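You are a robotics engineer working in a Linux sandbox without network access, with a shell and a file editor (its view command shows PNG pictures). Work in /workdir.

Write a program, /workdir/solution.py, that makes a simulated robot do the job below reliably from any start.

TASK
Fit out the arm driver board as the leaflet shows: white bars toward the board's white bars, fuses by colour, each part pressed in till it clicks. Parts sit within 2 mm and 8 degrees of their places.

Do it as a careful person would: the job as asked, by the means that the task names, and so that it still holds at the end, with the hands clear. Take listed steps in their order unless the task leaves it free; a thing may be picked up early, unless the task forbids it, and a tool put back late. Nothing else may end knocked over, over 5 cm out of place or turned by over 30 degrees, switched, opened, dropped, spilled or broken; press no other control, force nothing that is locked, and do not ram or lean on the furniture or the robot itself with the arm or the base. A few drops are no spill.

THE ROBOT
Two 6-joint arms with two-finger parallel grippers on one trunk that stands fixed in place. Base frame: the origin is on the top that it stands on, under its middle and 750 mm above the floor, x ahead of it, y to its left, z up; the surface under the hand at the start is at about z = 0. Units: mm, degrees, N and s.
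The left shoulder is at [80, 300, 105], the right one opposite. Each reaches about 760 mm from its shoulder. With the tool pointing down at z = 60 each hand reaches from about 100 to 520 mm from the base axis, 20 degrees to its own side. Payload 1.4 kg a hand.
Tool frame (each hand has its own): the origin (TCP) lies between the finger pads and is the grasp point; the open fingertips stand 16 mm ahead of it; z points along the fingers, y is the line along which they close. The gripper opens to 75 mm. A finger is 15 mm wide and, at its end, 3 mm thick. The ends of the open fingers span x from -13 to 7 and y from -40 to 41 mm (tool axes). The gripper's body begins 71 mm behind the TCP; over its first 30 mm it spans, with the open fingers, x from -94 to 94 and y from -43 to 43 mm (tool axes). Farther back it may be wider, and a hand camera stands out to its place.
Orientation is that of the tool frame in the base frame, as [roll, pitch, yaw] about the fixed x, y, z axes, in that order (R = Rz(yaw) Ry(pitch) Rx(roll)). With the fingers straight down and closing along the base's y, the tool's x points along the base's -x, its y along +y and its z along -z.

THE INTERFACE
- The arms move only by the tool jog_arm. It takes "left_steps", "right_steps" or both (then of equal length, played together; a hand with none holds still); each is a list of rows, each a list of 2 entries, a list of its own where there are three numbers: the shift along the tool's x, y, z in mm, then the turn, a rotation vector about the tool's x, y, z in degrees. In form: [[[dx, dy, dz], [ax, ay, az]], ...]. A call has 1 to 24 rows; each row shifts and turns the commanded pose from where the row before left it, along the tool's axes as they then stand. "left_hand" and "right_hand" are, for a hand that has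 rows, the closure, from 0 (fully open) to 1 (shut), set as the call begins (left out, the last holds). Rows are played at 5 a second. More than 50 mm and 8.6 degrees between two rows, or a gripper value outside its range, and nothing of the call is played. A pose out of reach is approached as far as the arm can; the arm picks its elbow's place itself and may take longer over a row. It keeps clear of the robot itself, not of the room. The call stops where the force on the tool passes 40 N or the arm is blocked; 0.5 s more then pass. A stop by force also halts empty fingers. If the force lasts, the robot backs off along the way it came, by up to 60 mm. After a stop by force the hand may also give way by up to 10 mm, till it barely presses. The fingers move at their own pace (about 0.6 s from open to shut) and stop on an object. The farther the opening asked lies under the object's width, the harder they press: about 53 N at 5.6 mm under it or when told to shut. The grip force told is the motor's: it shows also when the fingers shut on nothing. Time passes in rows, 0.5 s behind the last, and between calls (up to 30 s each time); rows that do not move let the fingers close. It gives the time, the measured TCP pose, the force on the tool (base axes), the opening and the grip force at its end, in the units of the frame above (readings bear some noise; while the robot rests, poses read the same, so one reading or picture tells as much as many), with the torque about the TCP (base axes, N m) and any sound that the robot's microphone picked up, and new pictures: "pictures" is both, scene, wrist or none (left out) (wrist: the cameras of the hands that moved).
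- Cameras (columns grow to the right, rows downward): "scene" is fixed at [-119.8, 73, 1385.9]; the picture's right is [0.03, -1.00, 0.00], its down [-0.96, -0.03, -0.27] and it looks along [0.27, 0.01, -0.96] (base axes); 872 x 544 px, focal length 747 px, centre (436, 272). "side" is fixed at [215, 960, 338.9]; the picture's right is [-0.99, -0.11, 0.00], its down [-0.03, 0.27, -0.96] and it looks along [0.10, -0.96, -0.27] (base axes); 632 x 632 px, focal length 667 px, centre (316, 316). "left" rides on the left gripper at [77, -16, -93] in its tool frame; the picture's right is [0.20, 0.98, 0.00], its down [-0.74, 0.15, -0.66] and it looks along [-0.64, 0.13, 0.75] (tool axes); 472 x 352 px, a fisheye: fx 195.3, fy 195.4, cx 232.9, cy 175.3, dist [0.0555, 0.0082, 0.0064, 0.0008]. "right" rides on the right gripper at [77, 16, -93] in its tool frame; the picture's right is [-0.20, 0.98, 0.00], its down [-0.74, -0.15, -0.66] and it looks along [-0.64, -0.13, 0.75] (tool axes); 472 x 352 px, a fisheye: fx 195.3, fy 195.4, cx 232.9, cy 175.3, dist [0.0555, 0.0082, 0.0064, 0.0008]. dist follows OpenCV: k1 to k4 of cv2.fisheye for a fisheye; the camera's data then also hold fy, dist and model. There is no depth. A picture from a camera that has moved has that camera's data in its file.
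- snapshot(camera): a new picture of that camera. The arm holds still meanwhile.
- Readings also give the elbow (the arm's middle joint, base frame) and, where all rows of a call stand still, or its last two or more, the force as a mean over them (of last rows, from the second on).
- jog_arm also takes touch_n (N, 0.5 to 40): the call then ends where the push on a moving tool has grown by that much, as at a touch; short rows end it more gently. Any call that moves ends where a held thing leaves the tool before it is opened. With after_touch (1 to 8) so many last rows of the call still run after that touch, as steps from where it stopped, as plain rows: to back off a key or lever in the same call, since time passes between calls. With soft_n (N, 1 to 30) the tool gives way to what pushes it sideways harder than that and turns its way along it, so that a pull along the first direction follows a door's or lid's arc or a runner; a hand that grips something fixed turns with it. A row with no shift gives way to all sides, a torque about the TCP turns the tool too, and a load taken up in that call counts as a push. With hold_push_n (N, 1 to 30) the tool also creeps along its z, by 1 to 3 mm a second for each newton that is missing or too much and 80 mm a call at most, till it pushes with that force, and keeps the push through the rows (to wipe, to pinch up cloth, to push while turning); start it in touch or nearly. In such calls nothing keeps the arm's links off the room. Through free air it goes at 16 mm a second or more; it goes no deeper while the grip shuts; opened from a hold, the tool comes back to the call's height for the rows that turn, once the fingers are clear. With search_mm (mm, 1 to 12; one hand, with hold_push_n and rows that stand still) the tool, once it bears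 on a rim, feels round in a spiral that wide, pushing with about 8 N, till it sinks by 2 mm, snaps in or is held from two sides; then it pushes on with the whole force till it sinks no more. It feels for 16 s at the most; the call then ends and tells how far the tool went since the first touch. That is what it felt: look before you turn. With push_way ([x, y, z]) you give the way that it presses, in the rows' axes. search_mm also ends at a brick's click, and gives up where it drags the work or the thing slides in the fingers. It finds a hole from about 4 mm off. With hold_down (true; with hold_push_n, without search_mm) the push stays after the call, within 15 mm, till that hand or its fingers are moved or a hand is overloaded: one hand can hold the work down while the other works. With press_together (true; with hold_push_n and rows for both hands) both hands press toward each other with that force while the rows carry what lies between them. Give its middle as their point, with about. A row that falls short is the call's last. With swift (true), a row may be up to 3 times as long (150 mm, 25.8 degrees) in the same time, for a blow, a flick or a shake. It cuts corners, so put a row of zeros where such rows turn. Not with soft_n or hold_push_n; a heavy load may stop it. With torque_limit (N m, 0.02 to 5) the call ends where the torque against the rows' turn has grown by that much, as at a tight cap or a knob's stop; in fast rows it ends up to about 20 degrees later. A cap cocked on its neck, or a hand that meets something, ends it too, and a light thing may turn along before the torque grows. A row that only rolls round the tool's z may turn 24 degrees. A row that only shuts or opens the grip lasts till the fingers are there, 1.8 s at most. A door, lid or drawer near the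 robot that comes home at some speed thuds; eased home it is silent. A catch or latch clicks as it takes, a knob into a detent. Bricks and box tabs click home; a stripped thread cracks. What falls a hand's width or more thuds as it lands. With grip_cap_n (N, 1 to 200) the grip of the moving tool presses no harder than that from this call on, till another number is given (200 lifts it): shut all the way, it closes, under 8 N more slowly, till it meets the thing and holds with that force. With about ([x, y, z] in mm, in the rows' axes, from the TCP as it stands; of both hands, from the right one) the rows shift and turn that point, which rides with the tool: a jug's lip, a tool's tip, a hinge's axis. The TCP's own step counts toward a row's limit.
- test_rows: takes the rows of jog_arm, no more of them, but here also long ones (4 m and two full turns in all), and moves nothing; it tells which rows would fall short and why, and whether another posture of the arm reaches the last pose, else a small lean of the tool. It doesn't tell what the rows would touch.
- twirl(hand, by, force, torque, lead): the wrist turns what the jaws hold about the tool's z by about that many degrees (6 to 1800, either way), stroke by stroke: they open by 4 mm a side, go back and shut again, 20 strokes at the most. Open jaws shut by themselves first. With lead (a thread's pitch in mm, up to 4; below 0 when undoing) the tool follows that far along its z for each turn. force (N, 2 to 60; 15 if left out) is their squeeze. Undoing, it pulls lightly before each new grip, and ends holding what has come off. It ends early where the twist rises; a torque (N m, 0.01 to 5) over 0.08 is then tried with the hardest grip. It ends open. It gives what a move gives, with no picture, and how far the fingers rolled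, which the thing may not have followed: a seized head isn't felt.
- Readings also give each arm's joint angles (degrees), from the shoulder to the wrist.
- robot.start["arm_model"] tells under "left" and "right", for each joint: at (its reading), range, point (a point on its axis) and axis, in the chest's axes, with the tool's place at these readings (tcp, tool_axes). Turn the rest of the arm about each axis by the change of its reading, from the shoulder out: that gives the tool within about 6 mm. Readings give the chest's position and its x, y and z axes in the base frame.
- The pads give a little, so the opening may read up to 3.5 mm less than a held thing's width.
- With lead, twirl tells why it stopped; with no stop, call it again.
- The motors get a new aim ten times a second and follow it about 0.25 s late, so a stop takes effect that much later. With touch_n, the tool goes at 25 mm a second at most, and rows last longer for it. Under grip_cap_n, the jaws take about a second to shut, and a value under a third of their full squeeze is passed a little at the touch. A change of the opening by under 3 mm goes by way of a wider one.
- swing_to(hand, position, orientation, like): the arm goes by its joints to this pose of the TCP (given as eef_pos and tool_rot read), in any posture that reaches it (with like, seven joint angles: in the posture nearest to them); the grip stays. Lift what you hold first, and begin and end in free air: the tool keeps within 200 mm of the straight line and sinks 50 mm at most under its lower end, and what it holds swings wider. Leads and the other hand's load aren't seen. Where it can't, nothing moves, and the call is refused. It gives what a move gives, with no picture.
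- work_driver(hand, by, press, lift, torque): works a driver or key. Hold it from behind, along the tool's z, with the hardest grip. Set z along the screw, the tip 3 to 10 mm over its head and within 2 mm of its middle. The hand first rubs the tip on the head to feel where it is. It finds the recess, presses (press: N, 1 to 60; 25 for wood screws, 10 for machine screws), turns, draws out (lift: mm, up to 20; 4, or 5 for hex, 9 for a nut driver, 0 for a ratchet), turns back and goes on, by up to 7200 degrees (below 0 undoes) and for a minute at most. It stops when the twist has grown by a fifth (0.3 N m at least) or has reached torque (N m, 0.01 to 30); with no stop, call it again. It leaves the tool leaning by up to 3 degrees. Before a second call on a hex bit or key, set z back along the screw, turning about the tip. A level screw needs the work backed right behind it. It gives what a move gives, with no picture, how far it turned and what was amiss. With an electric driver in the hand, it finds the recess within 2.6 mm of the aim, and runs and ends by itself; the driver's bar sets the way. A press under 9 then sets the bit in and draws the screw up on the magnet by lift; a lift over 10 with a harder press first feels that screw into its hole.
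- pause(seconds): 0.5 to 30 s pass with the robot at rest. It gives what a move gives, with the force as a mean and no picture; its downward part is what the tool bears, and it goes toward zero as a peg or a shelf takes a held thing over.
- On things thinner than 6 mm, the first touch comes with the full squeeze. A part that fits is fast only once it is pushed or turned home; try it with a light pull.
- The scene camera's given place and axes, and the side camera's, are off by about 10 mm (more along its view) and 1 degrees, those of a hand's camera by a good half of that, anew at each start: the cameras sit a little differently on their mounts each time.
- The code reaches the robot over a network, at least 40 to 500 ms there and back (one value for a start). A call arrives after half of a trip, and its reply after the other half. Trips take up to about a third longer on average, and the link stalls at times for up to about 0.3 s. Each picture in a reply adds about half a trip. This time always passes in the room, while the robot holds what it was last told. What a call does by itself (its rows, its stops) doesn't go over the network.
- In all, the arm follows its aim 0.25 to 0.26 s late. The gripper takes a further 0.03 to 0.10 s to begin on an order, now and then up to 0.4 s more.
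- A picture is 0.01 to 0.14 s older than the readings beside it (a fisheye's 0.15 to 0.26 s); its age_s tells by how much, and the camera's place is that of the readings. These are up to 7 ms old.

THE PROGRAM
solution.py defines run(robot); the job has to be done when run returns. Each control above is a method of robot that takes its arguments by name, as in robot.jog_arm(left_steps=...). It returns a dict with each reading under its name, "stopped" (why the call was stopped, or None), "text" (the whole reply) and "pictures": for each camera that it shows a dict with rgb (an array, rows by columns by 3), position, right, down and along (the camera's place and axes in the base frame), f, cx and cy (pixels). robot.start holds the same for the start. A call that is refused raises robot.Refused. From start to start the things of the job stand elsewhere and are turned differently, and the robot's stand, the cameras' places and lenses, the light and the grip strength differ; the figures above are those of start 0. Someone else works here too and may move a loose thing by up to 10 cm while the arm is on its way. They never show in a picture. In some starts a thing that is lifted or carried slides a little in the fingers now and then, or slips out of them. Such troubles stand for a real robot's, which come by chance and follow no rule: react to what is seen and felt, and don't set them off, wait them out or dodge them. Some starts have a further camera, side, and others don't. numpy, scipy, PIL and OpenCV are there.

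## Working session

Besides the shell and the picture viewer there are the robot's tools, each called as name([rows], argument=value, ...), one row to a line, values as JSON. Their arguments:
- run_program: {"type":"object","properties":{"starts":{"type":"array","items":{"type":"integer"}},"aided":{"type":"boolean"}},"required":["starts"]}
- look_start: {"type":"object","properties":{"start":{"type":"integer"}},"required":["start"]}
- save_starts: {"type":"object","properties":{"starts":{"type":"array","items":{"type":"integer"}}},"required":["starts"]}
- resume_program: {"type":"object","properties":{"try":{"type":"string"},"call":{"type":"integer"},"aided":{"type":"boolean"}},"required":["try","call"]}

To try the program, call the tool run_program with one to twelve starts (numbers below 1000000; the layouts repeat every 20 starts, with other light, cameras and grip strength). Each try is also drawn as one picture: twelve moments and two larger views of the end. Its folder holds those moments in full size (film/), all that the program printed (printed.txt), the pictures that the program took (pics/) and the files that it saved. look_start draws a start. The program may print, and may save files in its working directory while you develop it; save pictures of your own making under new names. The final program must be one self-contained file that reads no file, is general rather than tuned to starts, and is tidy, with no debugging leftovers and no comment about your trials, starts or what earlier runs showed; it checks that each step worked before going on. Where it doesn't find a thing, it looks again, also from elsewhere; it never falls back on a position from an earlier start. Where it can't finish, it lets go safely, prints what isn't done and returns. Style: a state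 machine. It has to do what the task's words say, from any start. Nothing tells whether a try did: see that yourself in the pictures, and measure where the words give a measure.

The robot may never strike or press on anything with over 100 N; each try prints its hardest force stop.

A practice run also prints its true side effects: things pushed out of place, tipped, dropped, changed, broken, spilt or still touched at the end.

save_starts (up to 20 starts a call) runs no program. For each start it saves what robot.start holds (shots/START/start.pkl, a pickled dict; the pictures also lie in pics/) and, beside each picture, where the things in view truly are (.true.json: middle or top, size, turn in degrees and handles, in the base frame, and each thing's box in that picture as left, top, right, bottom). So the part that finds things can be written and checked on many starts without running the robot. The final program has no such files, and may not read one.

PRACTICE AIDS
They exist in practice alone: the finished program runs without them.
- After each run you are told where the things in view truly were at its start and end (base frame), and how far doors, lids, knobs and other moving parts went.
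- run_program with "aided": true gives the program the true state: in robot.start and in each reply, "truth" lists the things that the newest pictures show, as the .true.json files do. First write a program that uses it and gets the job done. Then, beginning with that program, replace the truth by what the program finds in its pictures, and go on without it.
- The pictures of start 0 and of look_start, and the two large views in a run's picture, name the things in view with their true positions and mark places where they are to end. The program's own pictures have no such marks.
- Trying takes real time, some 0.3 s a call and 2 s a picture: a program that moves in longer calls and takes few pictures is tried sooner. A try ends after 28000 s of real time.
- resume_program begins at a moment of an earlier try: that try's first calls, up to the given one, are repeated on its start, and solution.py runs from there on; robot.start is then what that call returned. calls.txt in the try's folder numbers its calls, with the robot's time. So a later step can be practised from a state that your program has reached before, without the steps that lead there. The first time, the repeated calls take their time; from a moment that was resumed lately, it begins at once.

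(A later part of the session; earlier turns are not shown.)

```bash
cd /workdir; cat src/c_models.py src/d_arm.py
```

```text
# -------------------------------------------------------------------- models

PAINT = dict(plate=(130, 130, 140), pcb=(15, 100, 60), white=(225, 220, 210), socket=(35, 42, 62), slot=(8, 10, 14),
             red=(200, 40, 50), blue=(50, 115, 200), yellow=(235, 195, 50), green=(70, 170, 90), shade=(50, 55, 45),
             text=(120, 160, 140), steel=(190, 195, 205), brass=(170, 140, 50), purple=(85, 35, 130),
             alu=(190, 195, 210), black=(25, 25, 28), orange=(215, 120, 35), glass=(40, 55, 80), navy=(25, 60, 130),
             finger=(25, 24, 24), pink=(210, 140, 150), tray=(200, 195, 200), grey=(120, 125, 130),
             paper=(190, 170, 145), faded=(95, 125, 80), table=(160, 162, 155), shadow=(100, 100, 100))
PCB_TOP, TRAY_FLOOR = 14.6, 4.0
DRIVER_X, RELAY_X, FUSE_X, PLUG_X = (-66, -22, 22, 66), (43, 78), (-72, -42, -12), (26.1, 66.1)


def board_solids():
    """The bare board: x along its long side, y toward the row of drivers."""
    solids = [block("plate", 0, 0, 200, 150, 1.6, 7.1), block("pcb", 0, 0, 186, 136.4, PCB_TOP - 1.6, PCB_TOP)]

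    def stand(material, x, y, length, width, top):
        solids.append(block(material, x, y, length, width, PCB_TOP, top))

    def mark(material, x, y, length, width, z=PCB_TOP):
        solids.append(block(material, x, y, length, width, z, z + 0.1))

    for x, lettering in zip(DRIVER_X, (18, 14, 23, 21)):
        stand("socket:driver", x, 41.24, 26.7, 32, 23.0)
        mark("white", x, 20.8, 25.3, 3.5)
        mark("text", x, 61.9, lettering, 4.5)
        for side in (-1, 1):
            mark("slot", x + side * 10.55, 41.24, 2.9, 28.7, 23.0)
    stand("socket", -56, -5.6, 51.7, 23.7, 23.0)
    mark("white", -86.3, -5.6, 3.5, 22.5)
    stand("socket", 3, -5.6, 24.6, 27.8, 23.0)
    mark("white", 3, -24.2, 23.4, 3.5)
    for side in (-1, 1):
        mark("slot", -56, -5.6 + side * 9.05, 48.2, 2.9, 23.0)
        mark("slot", 3, -5.6 + side * 11.1, 21.1, 2.9, 23.0)
    for x in RELAY_X:
        stand("socket", x, -5.6, 23.6, 16.8, 25.4)
        mark("white", x - 16.1, -5.6, 3.5, 14.7)
        mark("text", x, 7.3, 9, 4.5)
        mark("slot", x - 6.7, -5.6, 3.1, 8, 25.4)
        mark("slot", x + 5.4, -5.6, 8.9, 3.1, 25.4)
    for x in PLUG_X:
        mark("white", x, -58.2, 22.3, 3.5)
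        mark("shade", x, -47.6, 20, 8.5)
        for side in (-1, 1):
            stand("green", x + side * 11, -47.6, 1.9, 11.8, 24.9)
            stand("green", x, -47.6 + side * 5.08, 20, 1.63, 24.9)
    for x, colour in zip(FUSE_X, ("red", "blue", "yellow")):
        stand(colour, x, -47.6, 22.1, 9.1, 24.9)
        mark("text", x, -38.8, 14, 4.5)
        for side in (-1, 1):
            mark("shade:" + colour, x + side * 4.6, -47.6, 7.2, 2.7, 24.9)
    for x, y in [*itertools.product((-88, 88), (-62.9, 62.9)), (0, 18.3)]:
        solids.append(disc("steel", x, y, 1.9, PCB_TOP, 16.3))
    return solids


def holder(x, y, length, width, top, slots, turned=False):
    """A block in a tray; slots are (x, y, length, width)."""
    solids = [block("pink", 0, 0, length, width, TRAY_FLOOR, top)] + [block("shade", *s, top, top + 0.1) for s in slots]
    return [(material, apply(flat_pose(x, y, turned * np.pi / 2), corners)) for material, corners in solids]


def modules_tray_solids():
    solids = holder(-26.03, 75.36, 27, 29.9, 11.9, [(0, y, 21.1, 2.3) for y in (-11.1, 11.1)])
    solids += holder(65.8, 74.47, 53.9, 26.1, 11.9, [(0, y, 48.2, 2.3) for y in (-9.05, 9.05)])
    for x, y in itertools.product((-17.98, 66.29), (-89.32, -9.39)):
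        solids += holder(x, y, 29.2, 33.8, 11.9, [(x, 0, 2.3, 28.7) for x in (-10.55, 10.55)], x > 0 and y < -50)
    return solids


def fuse_tray_solids():
    solids = []
    for x in (-71.8, 8):
        solids += holder(x, 71.86, 25.4, 19, 14.5, [(-6.7, 0, 2.6, 7.5), (5.4, 0, 8.4, 2.6)], x > 0)
        solids.append(block("shade:well", x, -5.85, 19.6, 8.2, TRAY_FLOOR, TRAY_FLOOR + 0.1))
        for side in (-1, 1):
            solids += holder(x + side * 11.4, -5.85, 3.2, 13.6, 13.6, []) + holder(x, side * 5.45 - 5.85, 19.6, 2.7, 13.6, [])
    for x in (-76.7, -12.28, 52.14):
        solids += holder(x, -82.16, 23.7, 11, 13.6, [(x, 0, 6.8, 2.2) for x in (-4.6, 4.6)])
    return solids


TRAY_BOTTOM = block("tray", 0, 0, 274.7, 291.7, 0, TRAY_FLOOR)
TRAY_RIM = [block("tray:rim", side * x, side * y, length, width, 0, 9.5) for side in (-1, 1)
            for x, y, length, width in ((138.67, 0, 2.7, 285), (0, 147.2, 268, 2.7))]
TRAY_CARD = block("paper", 0, 147.7, 91.6, 2, TRAY_FLOOR, 40.5)


def leaflet_solids():
    """The sheet, x along its lower edge and y up its slope, with its eight pictures."""
    pictures = (("pcb", -150, 196, 80, 40), ("faded", -50, 194, 80, 42), ("faded", 56, 188, 82, 42),
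                ("faded", 160, 200, 88, 70), ("faded", -155, 62, 96, 88), ("faded", -53, 54, 86, 70),
                ("pcb", 54, 70, 78, 42), ("pcb", 157, 63, 90, 66))
    return [box("paper", (-210, 210), (0, 318), (-1, 0))] + [block(*picture, 0, 0.1) for picture in pictures]


LEAFLET_SLOPE = pose(rot(0, 54 * DEG))

# Sections of a finger: z, the two ends in x, the inner face, the outer face at the low and at the high x.
TIP = 15.0
FINGER = ((13.8, -6.0, 5.85, 0, 2, 2.75), (-7.2, -24.4, 5.4, 0.3, 5, 6.5), (-24, -40.5, 5.9, 1.8, 8, 11.7),
          (-39, -57.8, 5.6, 2.5, 13, 18.6), (-55, -88, 7.7, 2.7, 17, 22.1))


def finger_solids(gap):
    return [(f"finger:{side}{k}",
             np.array([(x, side * (gap / 2 + y), z) for z, low, high, inner, thin, thick in FINGER[k:k + 2]
                       for x, y in ((low, inner), (high, inner), (high, thick), (low, thin))]))
            for side in (-1, 1) for k in range(len(FINGER) - 1)]


def palm_model(gap):
    """What else of the gripper shows in its own camera."""
    roots = [box("finger", (-88, 9), (side * gap / 2, side * (gap / 2 + 23)), (-72, -54)) for side in (-1, 1)]
    return Model(roots + [box("finger", (-94, 13), (y, y + 31), (-85, -67)) for y in (-62, -31, 0, 31)])



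# --------------------------------------------------------------- calibration

@dataclass
class Sight:
    """A landmark's pose in a hand camera, with the weight of each direction."""
    side: str
    q: np.ndarray
    way: np.ndarray
    name: str
    place: int
    seen: np.ndarray
    whiten: np.ndarray


class Calibration:
    """Where the hand cameras truly are, learnt from the sight of things that lie flat on the table.

    An arm's errors are its foot's pose, joint offsets, the camera's mount, play and sag under load.
    """

    SIGMA = np.r_[spread((12, 12, 8), (1.2, 1.2, 2)), DEG * np.array([1, 1.5, 2, 3, 2, 3]), spread(6, 0.6),
                  np.full(6, 0.06 * DEG), DEG * np.array([0.01, 0.06, 0.06, 0.3, 0.3, 0.01])]
    WOBBLE, ROAM, SURPRISE = spread(0.55, 0.18), np.array([300, 300, 1.0]), 55

    def __init__(self, mounts):
        self.mounts = mounts
        self.errors = {side: np.zeros(30) for side in SIDES}
        self.places, self.sights = np.zeros((0, 3)), []

    @staticmethod
    def joint_errors(errors, way, load):
        play = DEG * np.array([0.12, 0.03, 0, 0.11, 0.14, 0.24]) + errors[..., 18:24]
        sag = DEG * np.array([0, 0.05, 0.05, 0.2, 0, 0]) + errors[..., 24:30]
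        lean = DEG * np.array([0, 0, 0, 0.14, 0.14, 0])
        return errors[..., 6:12] - play * way + sag * load + lean * np.tanh(load / 0.1)

    @staticmethod
    def foot(side, errors):
        return pose(p=ARM_FOOT[side]) @ exp6(errors[..., :6]) @ inv(pose(p=ARM_FOOT[side]))

    def camera(self, side, q, way=0.0, errors=None):
        """True pose of a camera at joint readings q, reached by moving each joint the given way."""
        errors = self.errors[side] if errors is None else errors
        flange = forward(side, q + self.joint_errors(errors, way, gravity_load(q)))
        return self.foot(side, errors) @ flange @ self.mounts[side] @ exp6(errors[..., 12:18])

    def readings(self, side, camera, way=0.0):
        """The inverse of camera(), with the margin to the end of the joints' range."""
        errors = self.errors[side]
        flange = inv(self.foot(side, errors)) @ camera @ inv(self.mounts[side] @ exp6(errors[12:18]))
        true, margin = inverse(side, flange)
        q = true - self.joint_errors(errors, way, gravity_load(true))
        return q, np.minimum(margin, inverse(side, forward(side, q))[1])

    def place(self, name):
        """Where a landmark was last seen."""
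        sights = [sight for sight in self.sights if sight.name == name]
        return flat_pose(*self.places[sights[-1].place]) if sights else None

    def add(self, view, name, match):
        """Notes that a view shows a landmark as matched."""
        covariance = 4 * np.linalg.inv(match.information + np.diag(spread(50, 20) ** -2)) + np.diag(self.WOBBLE ** 2)
        places = [sight.place for sight in self.sights if sight.name == name]
        if not places:
            places, self.places = [len(self.places)], np.vstack([self.places, (*match.T[:2, 3], yaw_of(match.T))])
        self.sights.append(Sight(view.side, view.q, view.way, name, places[-1], inv(view.T) @ match.T,
                                 np.linalg.cholesky(np.linalg.inv(covariance)).T))

    def linearise(self):
        """Misfits of all sights and their slopes by all unknowns, both in standard deviations."""
        rest, slopes = np.zeros((len(self.sights), 6)), np.zeros((len(self.sights), 6, 60 + self.places.size))
        nudges = np.vstack([np.zeros(33), np.diag(np.r_[self.SIGMA, self.ROAM]) * 1e-3])[:, None]
        for k, side in enumerate(SIDES):
            rows = [i for i, sight in enumerate(self.sights) if sight.side == side]
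            if rows:
                _, q, way, _, place, seen, whiten = map(np.array, zip(*(vars(self.sights[i]).values() for i in rows)))
                cameras = self.camera(side, q, way, self.errors[side] + nudges[..., :30])
                places = flat_pose(*np.moveaxis(self.places[place] + nudges[..., 30:], -1, 0))
                misfits = np.einsum("nij,knj->nik", whiten, log6(inv(places) @ cameras @ seen))
                for i, index, misfit in zip(rows, place, misfits):
                    columns = np.r_[30 * k + np.arange(30), 60 + 3 * index + np.arange(3)]
                    rest[i], slopes[i][:, columns] = misfit[:, 0], (misfit[:, 1:] - misfit[:, :1]) * 1e3
        return rest, slopes

    def adjust(self):
        """Least squares.  Returns the misfits that are left, their slopes, and the covariance of the unknowns."""
        for _ in range(6):
            rest, slopes = self.linearise()
            flat = slopes.reshape(rest.size, -1)
            covariance = np.linalg.inv(flat.T @ flat + np.eye(flat.shape[1]))
            prior = np.r_[self.errors["left"] / self.SIGMA, self.errors["right"] / self.SIGMA, np.zeros(self.places.size)]
            move = -covariance @ (flat.T @ rest.ravel() + prior)
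            for k, side in enumerate(SIDES):
                self.errors[side] = self.errors[side] + move[30 * k:30 * k + 30] * self.SIGMA
            self.places = self.places + move[60:].reshape(-1, 3) * self.ROAM
            if abs(slopes @ move).max() < 1:
                break
        return rest + slopes @ move, slopes, covariance

    def solve(self):
        """Adjusts errors and places to the sights.

        Where it explains much, a landmark is taken to have been moved between two sights, or a sight to be wrong.
        """
        while self.sights:
            rest, slopes, covariance = self.adjust()
            wrong = [r @ np.linalg.solve(1.001 * np.eye(6) - J @ covariance @ J.T, r) for r, J in zip(rest, slopes)]
            moved = np.zeros(len(self.sights))
            for index in range(len(self.places)):
                own, pull, cross = np.s_[60 + 3 * index:63 + 3 * index], np.zeros(3), np.zeros((3, len(covariance)))
                for i in [i for i, sight in enumerate(self.sights) if sight.place == index][:0:-1]:
                    pull, cross = pull + slopes[i][:, own].T @ rest[i], cross + slopes[i][:, own].T @ slopes[i]
                    moved[i] = pull @ np.linalg.solve(cross[:, own] + np.eye(3) - cross @ covariance @ cross.T, pull)
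            if max(moved.max(), max(wrong)) < self.SURPRISE:
                return
            if moved.max() > 0.85 * max(wrong):
                index = self.sights[moved.argmax()].place
                self.places = np.vstack([self.places, self.places[index]])
                for sight in self.sights[moved.argmax():]:
                    if sight.place == index:
                        sight.place = len(self.places) - 1
            else:
                del self.sights[np.argmax(wrong)]


class Lag:
    """How far each joint comes to rest short of its command, by load and direction; a Kalman filter."""

    def __init__(self):
        self.state = DEG * np.array([(0, 0, 0.35, 0, 0, 0), (0, 0, 0.1, 0.13, 0, 0), (-0.45, 0, 0.3, 0.12, 0, 0),
                                     (0.2, 0, 0.35, 0.4, 0, 0), (0, 0, 0.5, 0.6, 0, 0), (0, 0, 0.65, 0, 0, 0)])
        self.covariance = np.tile(np.diag((DEG * np.array([0.3, 0.08, 0.2, 0.06, 0.1, 0.1])) ** 2), (6, 1, 1))

    @staticmethod
    def features(q, way):
        load = gravity_load(q)
        return np.stack([np.ones_like(load), load, way, way * abs(load), way > 0, way < 0], -1)

    def expect(self, q, way):
        return (self.features(q, way) * self.state).sum(-1)

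    def learn(self, q, way, lag, slid, travel):
        """Takes in the lag of the joints that were sliding at the end of a free move."""
        keep = np.exp(-travel / (25 * DEG))
        fade = np.diag([1, 1, 1, 1, keep, keep])
        self.state = self.state @ fade
        self.covariance = fade @ self.covariance @ fade + (np.eye(6) - fade ** 2) * (0.12 * DEG) ** 2
        features = self.features(q, way)
        for j in np.flatnonzero(slid):
            spreads = self.covariance[j] @ features[j]
            gain = spreads / (features[j] @ spreads + (0.07 * DEG) ** 2)
            self.state[j] += gain * np.clip(lag[j] - features[j] @ self.state[j], -DEG, DEG)
            self.covariance[j] -= np.outer(gain, spreads)


# -------------------------------------------------------------------- motion

class Stopped(Exception):
    """A move ended early, on a force or a block."""


def read_pose(reply, side):
    R = Rotation.from_euler("xyz", reply[side + "_tool_rot"], degrees=True).as_matrix()
    return pose(R, reply[side + "_eef_pos"])


def given_mount(reply, side):
    picture = reply["pictures"][side]
    R = Rotation.from_matrix(np.array([picture["right"], picture["down"], picture["along"]]).T).as_matrix()
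    return inv(read_pose(reply, side)) @ pose(R, picture["position"])


class Arm:
    """One arm with its hand.  All poses in and out are true ones, by the calibration."""

    OPEN = 75.0

    def __init__(self, robot, side, calibration):
        self.robot, self.side, self.calibration = robot, side, calibration
        self.mount = calibration.mounts[side]
        self.lag, self.way, self.push = Lag(), np.zeros(6), np.zeros(6)
        self.note(robot.start)
        self.command, self.load = self.q, np.zeros((0, 3))
        self.note_lens()

    def note_lens(self):
        """Marks which pixels show the table, well clear of the open fingers and of the picture's edge."""
        view = self.view()
        self.lens = view.hide(*view.fingers, 8)
        self.lens.valid = cv2.erode(self.lens.valid, np.ones((25, 25)), borderType=cv2.BORDER_CONSTANT, borderValue=0)

    def note(self, reply):
        self.reply, self.gap = reply, reply[self.side + "_finger_gap"]
        self.q = inverse(self.side, read_pose(reply, self.side))[0]

    @property
    def T(self):
        return self.tool(self.q, self.way)

    def tool(self, q, way=0.0):
        return self.calibration.camera(self.side, q, way) @ inv(self.mount)

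    def joints(self, T, way=0.0):
        return self.calibration.readings(self.side, T @ self.mount, way)

    def resync(self):
        """Gives the arm an absolute command, as the last one is unknown at the start and after a stop."""
        command = self.q + self.lag.expect(self.q, np.zeros(6))
        T = forward(self.side, command)
        self.note(self.robot.swing_to(hand=self.side, position=T[:3, 3].tolist(),
                                      orientation=Rotation.from_matrix(T[:3, :3]).as_euler("xyz", True).tolist()))
        self.command, self.push = command, np.zeros(6)

    def send(self, commands, gap=None, pictures="none", **options):
        """Plays commanded joint angles as rows of jog_arm."""
        waypoints = [self.command]
        for command in np.clip(commands, JOINT_RANGE[:, 0] + 0.4 * DEG, JOINT_RANGE[:, 1] - 0.4 * DEG):
            waypoints += list(self.arc(waypoints[-1], command, 48, 8.3))
        poses = forward(self.side, np.array(waypoints))
        rows = [[step[:3].tolist(), (step[3:] / DEG).tolist()] for step in log6(inv(poses[:-1]) @ poses[1:])]
        if gap is not None:
            options[self.side + "_hand"] = float(np.clip(1 - gap / self.OPEN, 0, 1))
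        for first in range(0, len(rows), 24):
            self.note(self.robot.jog_arm(**{self.side + "_steps": rows[first:first + 24]}, **options,
                                         pictures=pictures if first + 24 >= len(rows) else "none"))
            if self.reply["stopped"] or "out of reach" in self.reply["text"]:
                self.command, self.push = self.q, np.zeros(6)
                raise Stopped(self.reply["stopped"] or "out of reach")
        self.command = waypoints[-1]

    def follow(self, path, free=True, still=1, **options):
        """Moves through joint readings, leading each joint by its lag.  Returns a View if one is asked for."""
        start, turned, pushes = self.q, self.q.copy(), []
        for q in path:
            moving = abs(q - turned) > np.where(np.sign(q - turned) == self.push, 0, 0.06 * DEG)
            self.push = np.where(moving, np.sign(q - turned), self.push)
            turned = np.where(moving, q, turned)
            pushes.append(self.push)
        commands = list(path + self.lag.expect(np.array(path), np.array(pushes)))
        self.send(commands + commands[-1:] * still, **options)
        trail = np.vstack([start, path[:-1]]) if len(path) > 1 else start[None]
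        slid = ((self.q - trail) * self.push).max(0) > 0.25 * DEG
        self.way = np.where(slid, self.push, np.clip(self.way + (self.q - start) / (0.15 * DEG), -1, 1))
        if free:
            self.lag.learn(self.q, self.push, self.command - self.q, slid, abs(self.q - start).max())
        return self.view() if "pictures" in options else None

    def arc(self, start, end, mm=42, degrees=7):
        """Joint angles on the straight way from start to end, no more than a row apart."""
        count = 1
        while True:
            path = np.linspace(start, end, count + 1)
            poses = forward(self.side, path)
            distance, angle = gap_between(poses[:-1], poses[1:])
            excess = max(distance.max() / mm, angle.max() / (degrees * DEG))
            if excess <= 1:
                return path[1:]
            count = int(count * excess) + 1

    def swing(self, T, **options):
        return self.follow(self.arc(self.q, self.joints(T)[0]), **options)

    def slide(self, T, step=15.0, **options):
        """Moves the tool along a straight line."""
        start = self.T
        distance, angle = gap_between(start, T)
        count = int(max(distance / step, angle / (6 * DEG))) + 1
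        poses = blend(start, T, np.arange(1, count + 1) / count)
        way = np.sign(self.joints(T)[0] - self.joints(start)[0])
        return self.follow(self.joints(poses, way)[0], **options)

    def stay(self, rows=1, **options):
        self.send([self.command] * rows, **options)
        return self.view() if "pictures" in options else None

    def view(self):
        """The picture of the last reply, with the gripper's body masked out."""
        view = View(self.reply["pictures"][self.side], self.calibration.camera(self.side, self.q, self.way))
        view.side, view.q, view.way, view.gap = self.side, self.q, self.way, self.gap
        view.fingers = Model(finger_solids(self.gap)), self.T
        return view.hide(palm_model(self.gap), self.T, 3)

    def find_fingers(self, views):
        """Measures the camera's mount from the open fingers, which alone stay sharp in the mean of many views."""
        mean = View(dict(self.reply["pictures"][self.side], rgb=255 * np.mean([v.image for v in views], 0)), self.mount)
        fingers = Model(finger_solids(views[0].gap))
        mean.valid[int(mean.pixels(np.array([(6.0, y, -40.0) for y in (-55, 55)]))[:, 1].min()):] = 0
        patch = Patch(mean, fingers.points, 40, 2)
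        light = patch.image.sum(-1)
        dark = np.clip(0.55 - light / np.percentile(light[patch.valid > 0.9], 60), -0.3, 0.3) * patch.valid

        def overlap(T):
            near, label = patch.near.copy(), patch.label.copy()
            patch.cast(fingers, T, near, label, 1)
            return dark.ravel()[patch.cell[label > 0]].sum()

        best = np.eye(4)
        for step in (8, 5, 3, 2, 1):
            best = max((best @ shift(*way) for way in itertools.product((-step, 0, step), repeat=3)), key=overlap)
        self.mount = inv(fit([mean], fingers, best, spread(4, 0.1), ((2, 5), (1, 10))).T) @ self.mount
```

```bash
cd /workdir; cat src/e_room.py src/f_find.py
```

```text
# ------------------------------------------------------------------ clearance

def finger_points(gap):
    """Points on both fingers, dense near the tips."""
    sections = np.array(FINGER)
    points = []
    for z in (TIP, TIP - 2.5, 9, 4, -2, -9, -17, -26, -36, -46, -55):
        low, high, inner, thin, thick = (np.interp(-z, -sections[:, 0], column) for column in sections.T[1:])
        rounding = 2.5 * (z == TIP)
        for share in np.linspace(0, 1, 4 if z > -10 else 3):
            x = low + rounding + share * (high - low - 2 * rounding)
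            faces = (inner, thin + share * (thick - thin)) if z > 0 or share == 0 else (thin + share * (thick - thin),)
            points += [(x, side * (gap / 2 + y), z) for y in faces for side in (-1, 1)]
    return np.array(points)


def body_points(side):
    """Points on the gripper's body and on its camera."""
    y = -16 if side == "left" else 16
    body = itertools.product((-94, -60, -25, 12), (-48, -16, 16, 48), (-66,))
    back = itertools.product((-94, 12), (-48, 0, 48), (-95,))
    camera = [(x, y + dy, z) for x, z in ((96, -82), (66, -92), (108, -106), (70, -125)) for dy in (-19, 19)]
    return np.array([*body, *back, *camera], float)


def arm_balls(side, q):
    """Centres of balls that cover an arm from the foot to the fingers; BALL_RADII has their sizes."""
    frames = links(side, q)
    spots = ((0, [(0, 0, -75), (0, 0, -35)]), (1, [(0, 0, z) for z in range(0, 265, 44)]),
             (2, [(60, 0, 55), (110, 0, 60), (160, 0, 60), (205, 0, 60), (245, 0, 60)]), (3, [(0, 0, -74)]),
             (6, [(-44, 0, -120), (-70, 25, -75), (-70, -25, -75), (-15, 25, -75), (-15, -25, -75), (30, 0, -125),
                  (85, -16 if side == "left" else 16, -100), (-20, 0, -30), (0, 0, 0)]))
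    return np.concatenate([apply(frames[link], points) for link, points in spots], -2)


BALL_RADII = np.array([40, 40, 42] + [34] * 5 + [42] + [32] * 4 + [42, 44, 40] + [34] * 4 + [22, 30, 36, 24], float)
SHOULDER_BALLS, WRIST_BALLS, HAND_BALLS = np.s_[:8], np.s_[9:16], np.s_[16:]


def room_between(a, b, first=np.s_[:], second=np.s_[:]):
    """Least distance between the chosen balls of two arms."""
    distance = np.linalg.norm(a[..., first, None, :] - b[..., None, second, :], axis=-1)
    return (distance - BALL_RADII[first, None] - BALL_RADII[second]).min((-1, -2))


class Terrain:
    """Heights of all that stands on the table, in cells of 1 mm."""

    LOW, SIZE, TALL = np.array([-200, -950]), np.array([1000, 1900]), 255
    RADII = np.array([0, 1, 2, 3, 5, 8, 12, 17, 24, 33, 45, 62])

    def __init__(self, floors, obstacles):
        """Takes lists of convex solids, as their corners: those to stand on, and those to keep clear of."""
        self.floor, layers = self.heights(floors), [self.heights(obstacles)]
        for step in np.diff(self.RADII):
            grown = layers[-1]
            for k in range(step):
                shape = cv2.MORPH_CROSS if (self.RADII[len(layers) - 1] + k) % 2 else cv2.MORPH_RECT
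                grown = cv2.dilate(grown, cv2.getStructuringElement(shape, (3, 3)))
            layers.append(grown)
        self.layers = np.stack(layers, -1)

    def heights(self, solids):
        heights = np.zeros(self.SIZE, np.uint8)
        for corners in sorted(solids, key=lambda corners: corners[:, 2].max()):
            outline = cv2.convexHull((corners[:, :2] - self.LOW)[:, ::-1].round().astype(np.int32))
            cv2.fillConvexPoly(heights, outline, int(np.clip(round(corners[:, 2].max()), 0, self.TALL)))
        return heights

    def cells(self, points):
        index = np.clip(points[..., :2] - self.LOW + 0.5, 0, self.SIZE - 1).astype(int)
        return index[..., 0], index[..., 1]

    def distance(self, points):
        """From points to the nearest obstacle, up to the largest radius."""
        tops = self.layers[self.cells(points)]
        rise = np.maximum(points[..., 2:].astype(np.float32) - tops, 0)
        rise[tops == 0], rise[tops == self.TALL] = 99, 0
        across = np.r_[0, (self.RADII[1:] + self.RADII[:-1]) / 2].astype(np.float32)
        return np.sqrt((rise ** 2 + across ** 2).min(-1))

    def height(self, points):
        """Of points over the floor under them."""
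        return points[..., 2] - self.floor[self.cells(points)]

    def room(self, side, T, points):
        """What is left between tool points and the obstacles, and between them and the floor.

        Points far from the fingertips are placed less exactly, and so need more.
        """
        need = 0.5 + 0.06 * np.linalg.norm(points - (0, 0, TIP), axis=1)
        world = apply(T, points)
        return (self.distance(world) - need).min(-1), (self.height(world) - need).min(-1)

    def arm_room(self, side, q):
        """What is left around the wrist and forearm, and between the hand and its own shoulder."""
        balls = arm_balls(side, q)
        wrist = balls[..., WRIST_BALLS, :]
        outside = (np.minimum(self.distance(wrist), wrist[..., 2]) - BALL_RADII[WRIST_BALLS]).min(-1)
        return np.minimum(2 * outside, room_between(balls, balls, SHOULDER_BALLS, HAND_BALLS))


class Blocked(Exception):
    """There is no way to do what was asked."""


class Mover:
    """Moves the two arms clear of the terrain and of each other."""

    ROOM = 18

    def __init__(self, robot, calibration):
        self.arms = [Arm(robot, side, calibration) for side in SIDES]
        self.terrain, self.random = None, np.random.default_rng(1)

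    def other(self, arm):
        return self.arms[arm is self.arms[0]]

    @staticmethod
    def points(arm, gap):
        return np.vstack([finger_points(gap), body_points(arm.side)])

    def room(self, arm, q, gap=None, other=None):
        """The least room around an arm and its load, at each of the joint readings q."""
        points = np.vstack([self.points(arm, arm.gap if gap is None else gap), arm.load])
        rooms = [*self.terrain.room(arm.side, arm.tool(q), points), self.terrain.arm_room(arm.side, q)]
        if other is not False:
            partner = self.other(arm)
            rooms.append(room_between(arm_balls(arm.side, q), arm_balls(partner.side, partner.q)))
        return np.min(rooms, 0)

    def route(self, arm, goal, gap):
        """The shortest of many random ways that keeps its room."""
        ends = np.array([arm.q, goal])
        least = np.minimum(self.room(arm, ends, gap) - 1, self.ROOM)
        ways = [ends]
        for scale in (0.3, 0.6, 1.0, 1.5):
            for shares in ([0.5], [0.1, 0.9], [0, 0.5, 1], [0], [1]):
                noise = self.random.normal(size=(40, len(shares), 6)) * scale * DEG * np.array([10, 22, 22, 25, 20, 15])
                vias = np.clip(arm.q + np.outer(shares, goal - arm.q) + noise, *(JOINT_RANGE + (0.06, -0.06)).T)
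                vias = vias[inverse(arm.side, forward(arm.side, vias))[1].min(1) > 0.03]
                ways += [np.vstack([arm.q, via, goal]) for via in vias]
        ways.sort(key=lambda way: np.linalg.norm(np.diff(way, axis=0) * (4, 4, 3, 2, 2, 1), axis=1).sum())
        for way in ways:
            fine = np.vstack([arm.arc(a, b, 14, 5) for a, b in zip(way, way[1:])])
            along = np.cumsum(np.linalg.norm(np.diff(forward(arm.side, fine)[:, :3, 3], axis=0, prepend=0), axis=1))
            need = np.minimum(np.minimum(least[0] + 0.1 * (along - along[0]), least[1] + 0.1 * (along[-1] - along)),
                              self.ROOM)
            if all((self.room(arm, fine[k::4], gap) >= need[k::4]).all() for k in range(min(4, len(fine)))):
                return np.vstack([arm.arc(a, b) for a, b in zip(way, way[1:])])
        raise Blocked("no free way")

    def travel(self, arm, goal, **options):
        return arm.follow(self.route(arm, goal, options.get("gap")), **options)

    def vantages(self, arm, aims, distances, count=3000):
        """Random joint readings from which the camera looks down on one of the aims, with the cameras' poses."""
        draw = self.random.uniform
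        cameras = tool_pose((0, 0, 0), draw(-np.pi, np.pi, count), draw(-45, 30, count) * DEG,
                            draw(-25, 25, count) * DEG) @ arm.mount
        rays = arm.lens.rays(draw(110, 360, count), draw(40, 140, count)).T
        offsets = (cameras[:, :3, :3] @ rays[..., None])[..., 0] * draw(*distances, (count, 1))
        cameras[:, :3, 3] = self.random.choice(aims, count) - offsets
        q, margin = arm.joints(cameras @ inv(arm.mount))
        good = (margin > 0.07) & (offsets[:, 2] < -0.45 * np.linalg.norm(offsets, axis=1))
        return q[good], cameras[good]

    @staticmethod
    def sharpness(arm, cameras, points):
        """How well each camera would see each point: pixels to the mm across and along the table, in the mean."""
        local = apply(inv(cameras), points)
        at = np.clip(arm.lens.project(local), 0, arm.lens.size - 1).astype(int)
        distance = np.linalg.norm(local, axis=-1)
        steepness = np.clip((cameras[..., None, 2, 3] - points[:, 2]) / distance, 0, 1)
        return arm.lens.valid[at[..., 1], at[..., 0]] * arm.lens.focal[0] / distance * np.sqrt(steepness)

    def look_from_best(self, arm, q, scores, room=14):
        """Takes a picture from the best of the joint readings q that has room and a way to it."""
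        order = np.argsort(-(scores - 0.04 * np.linalg.norm(q - arm.q, axis=1)))
        for batch in np.array_split(order, len(order) // 100 + 1):
            for i in batch[self.room(arm, q[batch]) > room][:2]:
                try:
                    return self.travel(arm, q[i], still=2, pictures="wrist")
                except Blocked:
                    continue
        raise Blocked("no place to look from")

# ------------------------------------------------------------- finding things

TONE_AXES = np.array([(1 / 3, 1 / 3, 1 / 3), (0.707, -0.707, 0), (0.408, 0.408, -0.816)], np.float32).T


def tone(colours):
    """Brightness and two axes of hue, all logarithmic."""
    return np.log(np.maximum(colours, 0) + 0.06).astype(np.float32) @ TONE_AXES


def likeness(tones, colour):
    """From 0 to 1: whether tones could be those of a colour, in other light or somewhat washed out."""
    wanted = tone(np.asarray(colour, np.float32))
    hue, seen = wanted[..., 1:], tones[..., 1:]
    strength = np.linalg.norm(hue, axis=-1)
    share = np.clip((seen * hue).sum(-1) / (strength ** 2 + 1e-4), 0.55, 1.6)
    tolerance = 0.03 + 0.14 * strength + 0.025 * np.exp(-wanted[..., 0])
    tint = ((seen - share[..., None] * hue) ** 2).sum(-1) / tolerance ** 2
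    light = np.maximum(abs(tones[..., 0] - wanted[..., 0]) - 0.25, 0) / 0.25
    return np.exp(-(tint + light ** 2) / 2)


def evidence(image, inks, behind=()):
    """For each ink from -1 to 1: how much more the pixels look like it than like the ground or what is behind."""
    tones = tone(image)
    grounds = [np.array(PAINT[name]) / 255 for name in ("table", "shadow", "tray")] + list(behind)
    ground = np.max([likeness(tones, colour) for colour in grounds], 0)
    return np.stack([likeness(tones, np.array(PAINT[ink]) / 255) - ground for ink in inks], -1).astype(np.float32)


def grid(x, y, cell, z=0.0):
    """Points of a rectangle, rows along y and columns along x."""
    return np.stack(np.broadcast_arrays(*np.meshgrid(np.arange(*x, cell), np.arange(*y, cell)), z), -1).astype(float)


class Landmark:
    """A large thing with a flat pattern: the board, a tray or the leaflet."""

    CELL = 4

    def __init__(self, name, solids, inks, height):
        self.name, self.model, self.inks, self.height = name, Model(solids), inks, height
        self.keys = np.array([corners.mean(0) for material, corners in solids if material.split(":")[0] in inks])
        self.reach = int(np.linalg.norm(self.model.points[:, :2], axis=1).max() / self.CELL + 1) * self.CELL
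        plan = np.zeros((2 * self.reach + 1,) * 2, np.uint8)
        for material, corners in sorted(solids, key=lambda solid: solid[1][:, 2].max()):
            ink = material.split(":")[0]
            outline = cv2.convexHull((corners[:, :2] + self.reach).round().astype(np.int32))
            cv2.fillConvexPoly(plan, outline, inks.index(ink) + 1 if ink in inks else 0)
        self.plan = smooth(np.eye(len(inks) + 1, dtype=np.float32)[plan][..., 1:], 2.5)

    def pattern(self, yaw):
        size = 2 * self.reach // self.CELL + 1
        turn = rot(2, yaw)[:2, :2] / self.CELL
        return cv2.warpAffine(self.plan, np.c_[turn, size // 2 - turn @ (self.reach, self.reach)], (size, size))

    def search(self, view, x, y, yaws, plane=np.eye(4)):
        """The best score of the pattern within a rectangle of a plane, and the pose that has it."""
        points = grid((x[0] - self.reach, x[1] + self.reach + 1), (y[0] - self.reach, y[1] + self.reach + 1),
                      self.CELL, self.height)
        colours, valid = view.sample(apply(plane, points))
        marks = evidence(colours, self.inks) * valid[..., None]
        best = -1, None
        for yaw in yaws:
            pattern = self.pattern(yaw)
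            scores = cv2.matchTemplate(marks, pattern, cv2.TM_CCORR) / pattern.sum()
            row, column = np.unravel_index(scores.argmax(), scores.shape)
            if scores[row, column] > best[0]:
                best = scores[row, column], plane @ flat_pose(x[0] + column * self.CELL, y[0] + row * self.CELL, yaw)
        return best

    def sharp_share(self, view, T):
        """The share of the pattern that a view shows, from near enough and steeply enough."""
        keys = apply(T, self.keys)
        sight = view.T[:3, 3] - keys
        distance = np.linalg.norm(sight, axis=1)
        return (view.sample(keys[None])[1][0] & (distance < 420) & (sight @ T[:3, 2] > 0.4 * distance)).mean()

    def match(self, view, T, share=0.55):
        """The fit to a view from a pose nearby, if it is a convincing one."""
        if self.sharp_share(view, T) < share:
            return None
        best = fit([view], self.model, T, spread(4, 1.5), ((2, 5), (1, 4)), stiffness=3)
        if best.agreement < 0.6 or gap_between(T, best.T)[0] > 3:
            wide = fit([view], self.model, T, spread(20, 8), ((6, 8), (3, 8), (2, 4), (1, 4)), stiffness=3)
            best = max(best, wide, key=lambda found: found.agreement)
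        return best if self.sharp_share(view, best.T) >= share and best.agreement > 0.47 else None

    def find(self, view, T):
        """Looks for the landmark at T and then around there, or anywhere if T is None."""
        if T is None:
            area = (120, 520), (-650, 550)
        elif self.sharp_share(view, T) < 0.55:
            return None
        elif match := self.match(view, T):
            return match
        else:
            area = T[:2, 3:] + (-140, 140)
        score, found = self.search(view, *area, np.arange(0, 360, 6) * DEG)
        return self.match(view, found) if score > 0.15 else None


BOARD = Landmark("board", board_solids(), ("pcb", "socket", "red", "yellow"), 19)
TRAYS = (Landmark("modules tray", modules_tray_solids(), ("pink",), 10),
         Landmark("fuse tray", fuse_tray_solids(), ("pink",), 11))
LEAFLET = Landmark("leaflet", leaflet_solids(), ("paper", "pcb", "faded"), 0)


def sphere(count):
    """Evenly spread directions."""
    z, angle = 1 - (2 * np.arange(count) + 1) / count, 2.39996 * np.arange(count)
    return np.c_[np.sqrt(1 - z * z) * np.cos(angle), np.sqrt(1 - z * z) * np.sin(angle), z]


def turns(ups, count):
    """Rotations that bring each of a thing's directions `ups` to the top, at evenly spread yaws."""
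    level = np.array([Rotation.align_vectors([(0, 0, 1)], [up])[0].as_matrix() for up in ups])
    return (rot(2, np.arange(count) * 2 * np.pi / count)[:, None] @ level).reshape(-1, 3, 3)


class Looks:
    """A part as dots of ink seen from many directions, to try thousands of poses quickly."""

    DIRECTIONS, DOTS = sphere(200), 200

    def __init__(self, solids, inks):
        self.inks, corners = inks, np.vstack([corners for _, corners in solids])
        self.centre, radius = (corners.min(0) + corners.max(0)) / 2, np.linalg.norm(np.ptp(corners, axis=0)) / 2
        self.corners = corners[ConvexHull(corners).vertices]
        self.dots, self.dot_inks, self.areas, self.radius = [], [], [], radius
        planes = [hull_planes(corners) for _, corners in solids]
        names = np.array([inks.index(material.split(":")[0]) for material, _ in solids])
        k = np.arange(1200) + 0.5
        plate = radius * np.sqrt(k / len(k))[:, None] * np.c_[np.cos(2.39996 * k), np.sin(2.39996 * k), 0 * k]
        for direction, R in zip(self.DIRECTIONS, turns(self.DIRECTIONS, 1)):
            feet, heights = self.centre + plate @ R, []
            for faces in planes:
                slope = faces[:, :3] @ direction + 1e-9
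                levels = -(feet @ faces[:, :3].T + faces[:, 3]) / slope
                top = levels[:, slope > 0].min(1)
                heights.append(np.where(top > levels[:, slope < 0].max(1), top, -np.inf))
            top = np.max(heights, 0)
            hits = np.flatnonzero(np.isfinite(top))
            chosen = hits[np.linspace(0, len(hits) - 1, self.DOTS).astype(int)]
            self.dots.append(feet[chosen] + top[chosen, None] * direction)
            self.dot_inks.append(names[np.argmax(heights, 0)[chosen]])
            self.areas.append(np.pi * radius ** 2 * len(hits) / len(k))
        self.dots, self.dot_inks, self.areas = map(np.array, (self.dots, self.dot_inks, self.areas))

    def lying(self, R, spot):
        """Poses with the middle over a spot and the lowest corner at its height."""
        places = spot - R @ self.centre
        places[:, 2] = spot[2] - (R[:, 2] @ self.corners.T).min(1)
        return pose(R, places)

    def marks(self, view, spot, reach, scenery):
        """The evidence for each ink around a spot."""
        patch = Patch(view, spot + (self.radius + reach) * sphere(20), 2)
        marks = evidence(patch.image, self.inks, patch.backdrops(scenery)) * patch.valid[..., None]
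        return patch, np.pad(smooth(marks, 0.8), ((1, 1), (1, 1), (0, 0)))

    def scores(self, marked, poses, shifts):
        """For each pose and each shift of it: the evidence under its dots, in mm2 and in the mean over the views."""
        total, weights, middle = 0, 0, apply(poses, [self.centre]).mean((0, 1))
        for patch, marks in marked:
            view = patch.view
            direction = ((apply(inv(poses), [view.T[:3, 3]])[:, 0] - self.centre) @ self.DIRECTIONS.T).argmax(1)
            at = view.pixels(apply(poses, self.dots[direction])) - patch.low + 1.5
            moves = np.rint(view.pixels(middle + shifts) - view.pixels(middle)).astype(np.int32)
            column = np.clip(at[..., :1].astype(np.int32) + moves[:, 0], 0, marks.shape[1] - 1)
            row = np.clip(at[..., 1:].astype(np.int32) + moves[:, 1], 0, marks.shape[0] - 1)
            found = marks.ravel()[(row * marks.shape[1] + column) * marks.shape[2] + self.dot_inks[direction][..., None]]
            weight = 1 / np.linalg.norm(view.T[:3, 3] - middle)
            total, weights = total + weight * found.mean(1) * self.areas[direction][:, None], weights + weight
        return total / weights

    def climb(self, marked, poses, shifts, keep):
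        """The best few poses, each at its best shift, and their scores."""
        scores = np.vstack([self.scores(marked, batch, shifts) for batch in np.array_split(poses, len(poses) // 200 + 1)])
        order = np.argsort(-scores.max(1))[:keep]
        return pose(p=shifts[scores[order].argmax(1)]) @ poses[order], scores[order].max(1)

    def search(self, marked, poses, reach):
        """Distinct poses that suit the evidence, the best first."""
        steps = np.arange(-reach, reach + 1, 4)
        poses = self.climb(marked, poses, np.array(list(itertools.product(steps, steps, [0]))), 24)[0]
        about = shift(*self.centre)
        for mm, degrees in ((2, 9), (1, 4.5)):
            nudges = about @ exp6(np.c_[np.zeros((7, 3)), np.vstack([np.zeros(3), np.eye(3), -np.eye(3)]) * degrees * DEG])
            shifts = mm * np.array(list(itertools.product((-1, 0, 1), repeat=3)))
            poses, scores = zip(*(self.climb(marked, T @ nudges @ inv(about), shifts, 1) for T in poses))
            poses, scores = np.vstack(poses), np.hstack(scores)
        distinct = []
        for T in poses[np.argsort(-scores)][:(scores > 0.75 * scores.max()).sum() or 1]:
            if all(gap_between(T, known)[1] > 25 * DEG for known in distinct):
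                distinct.append(T)
        return distinct
```

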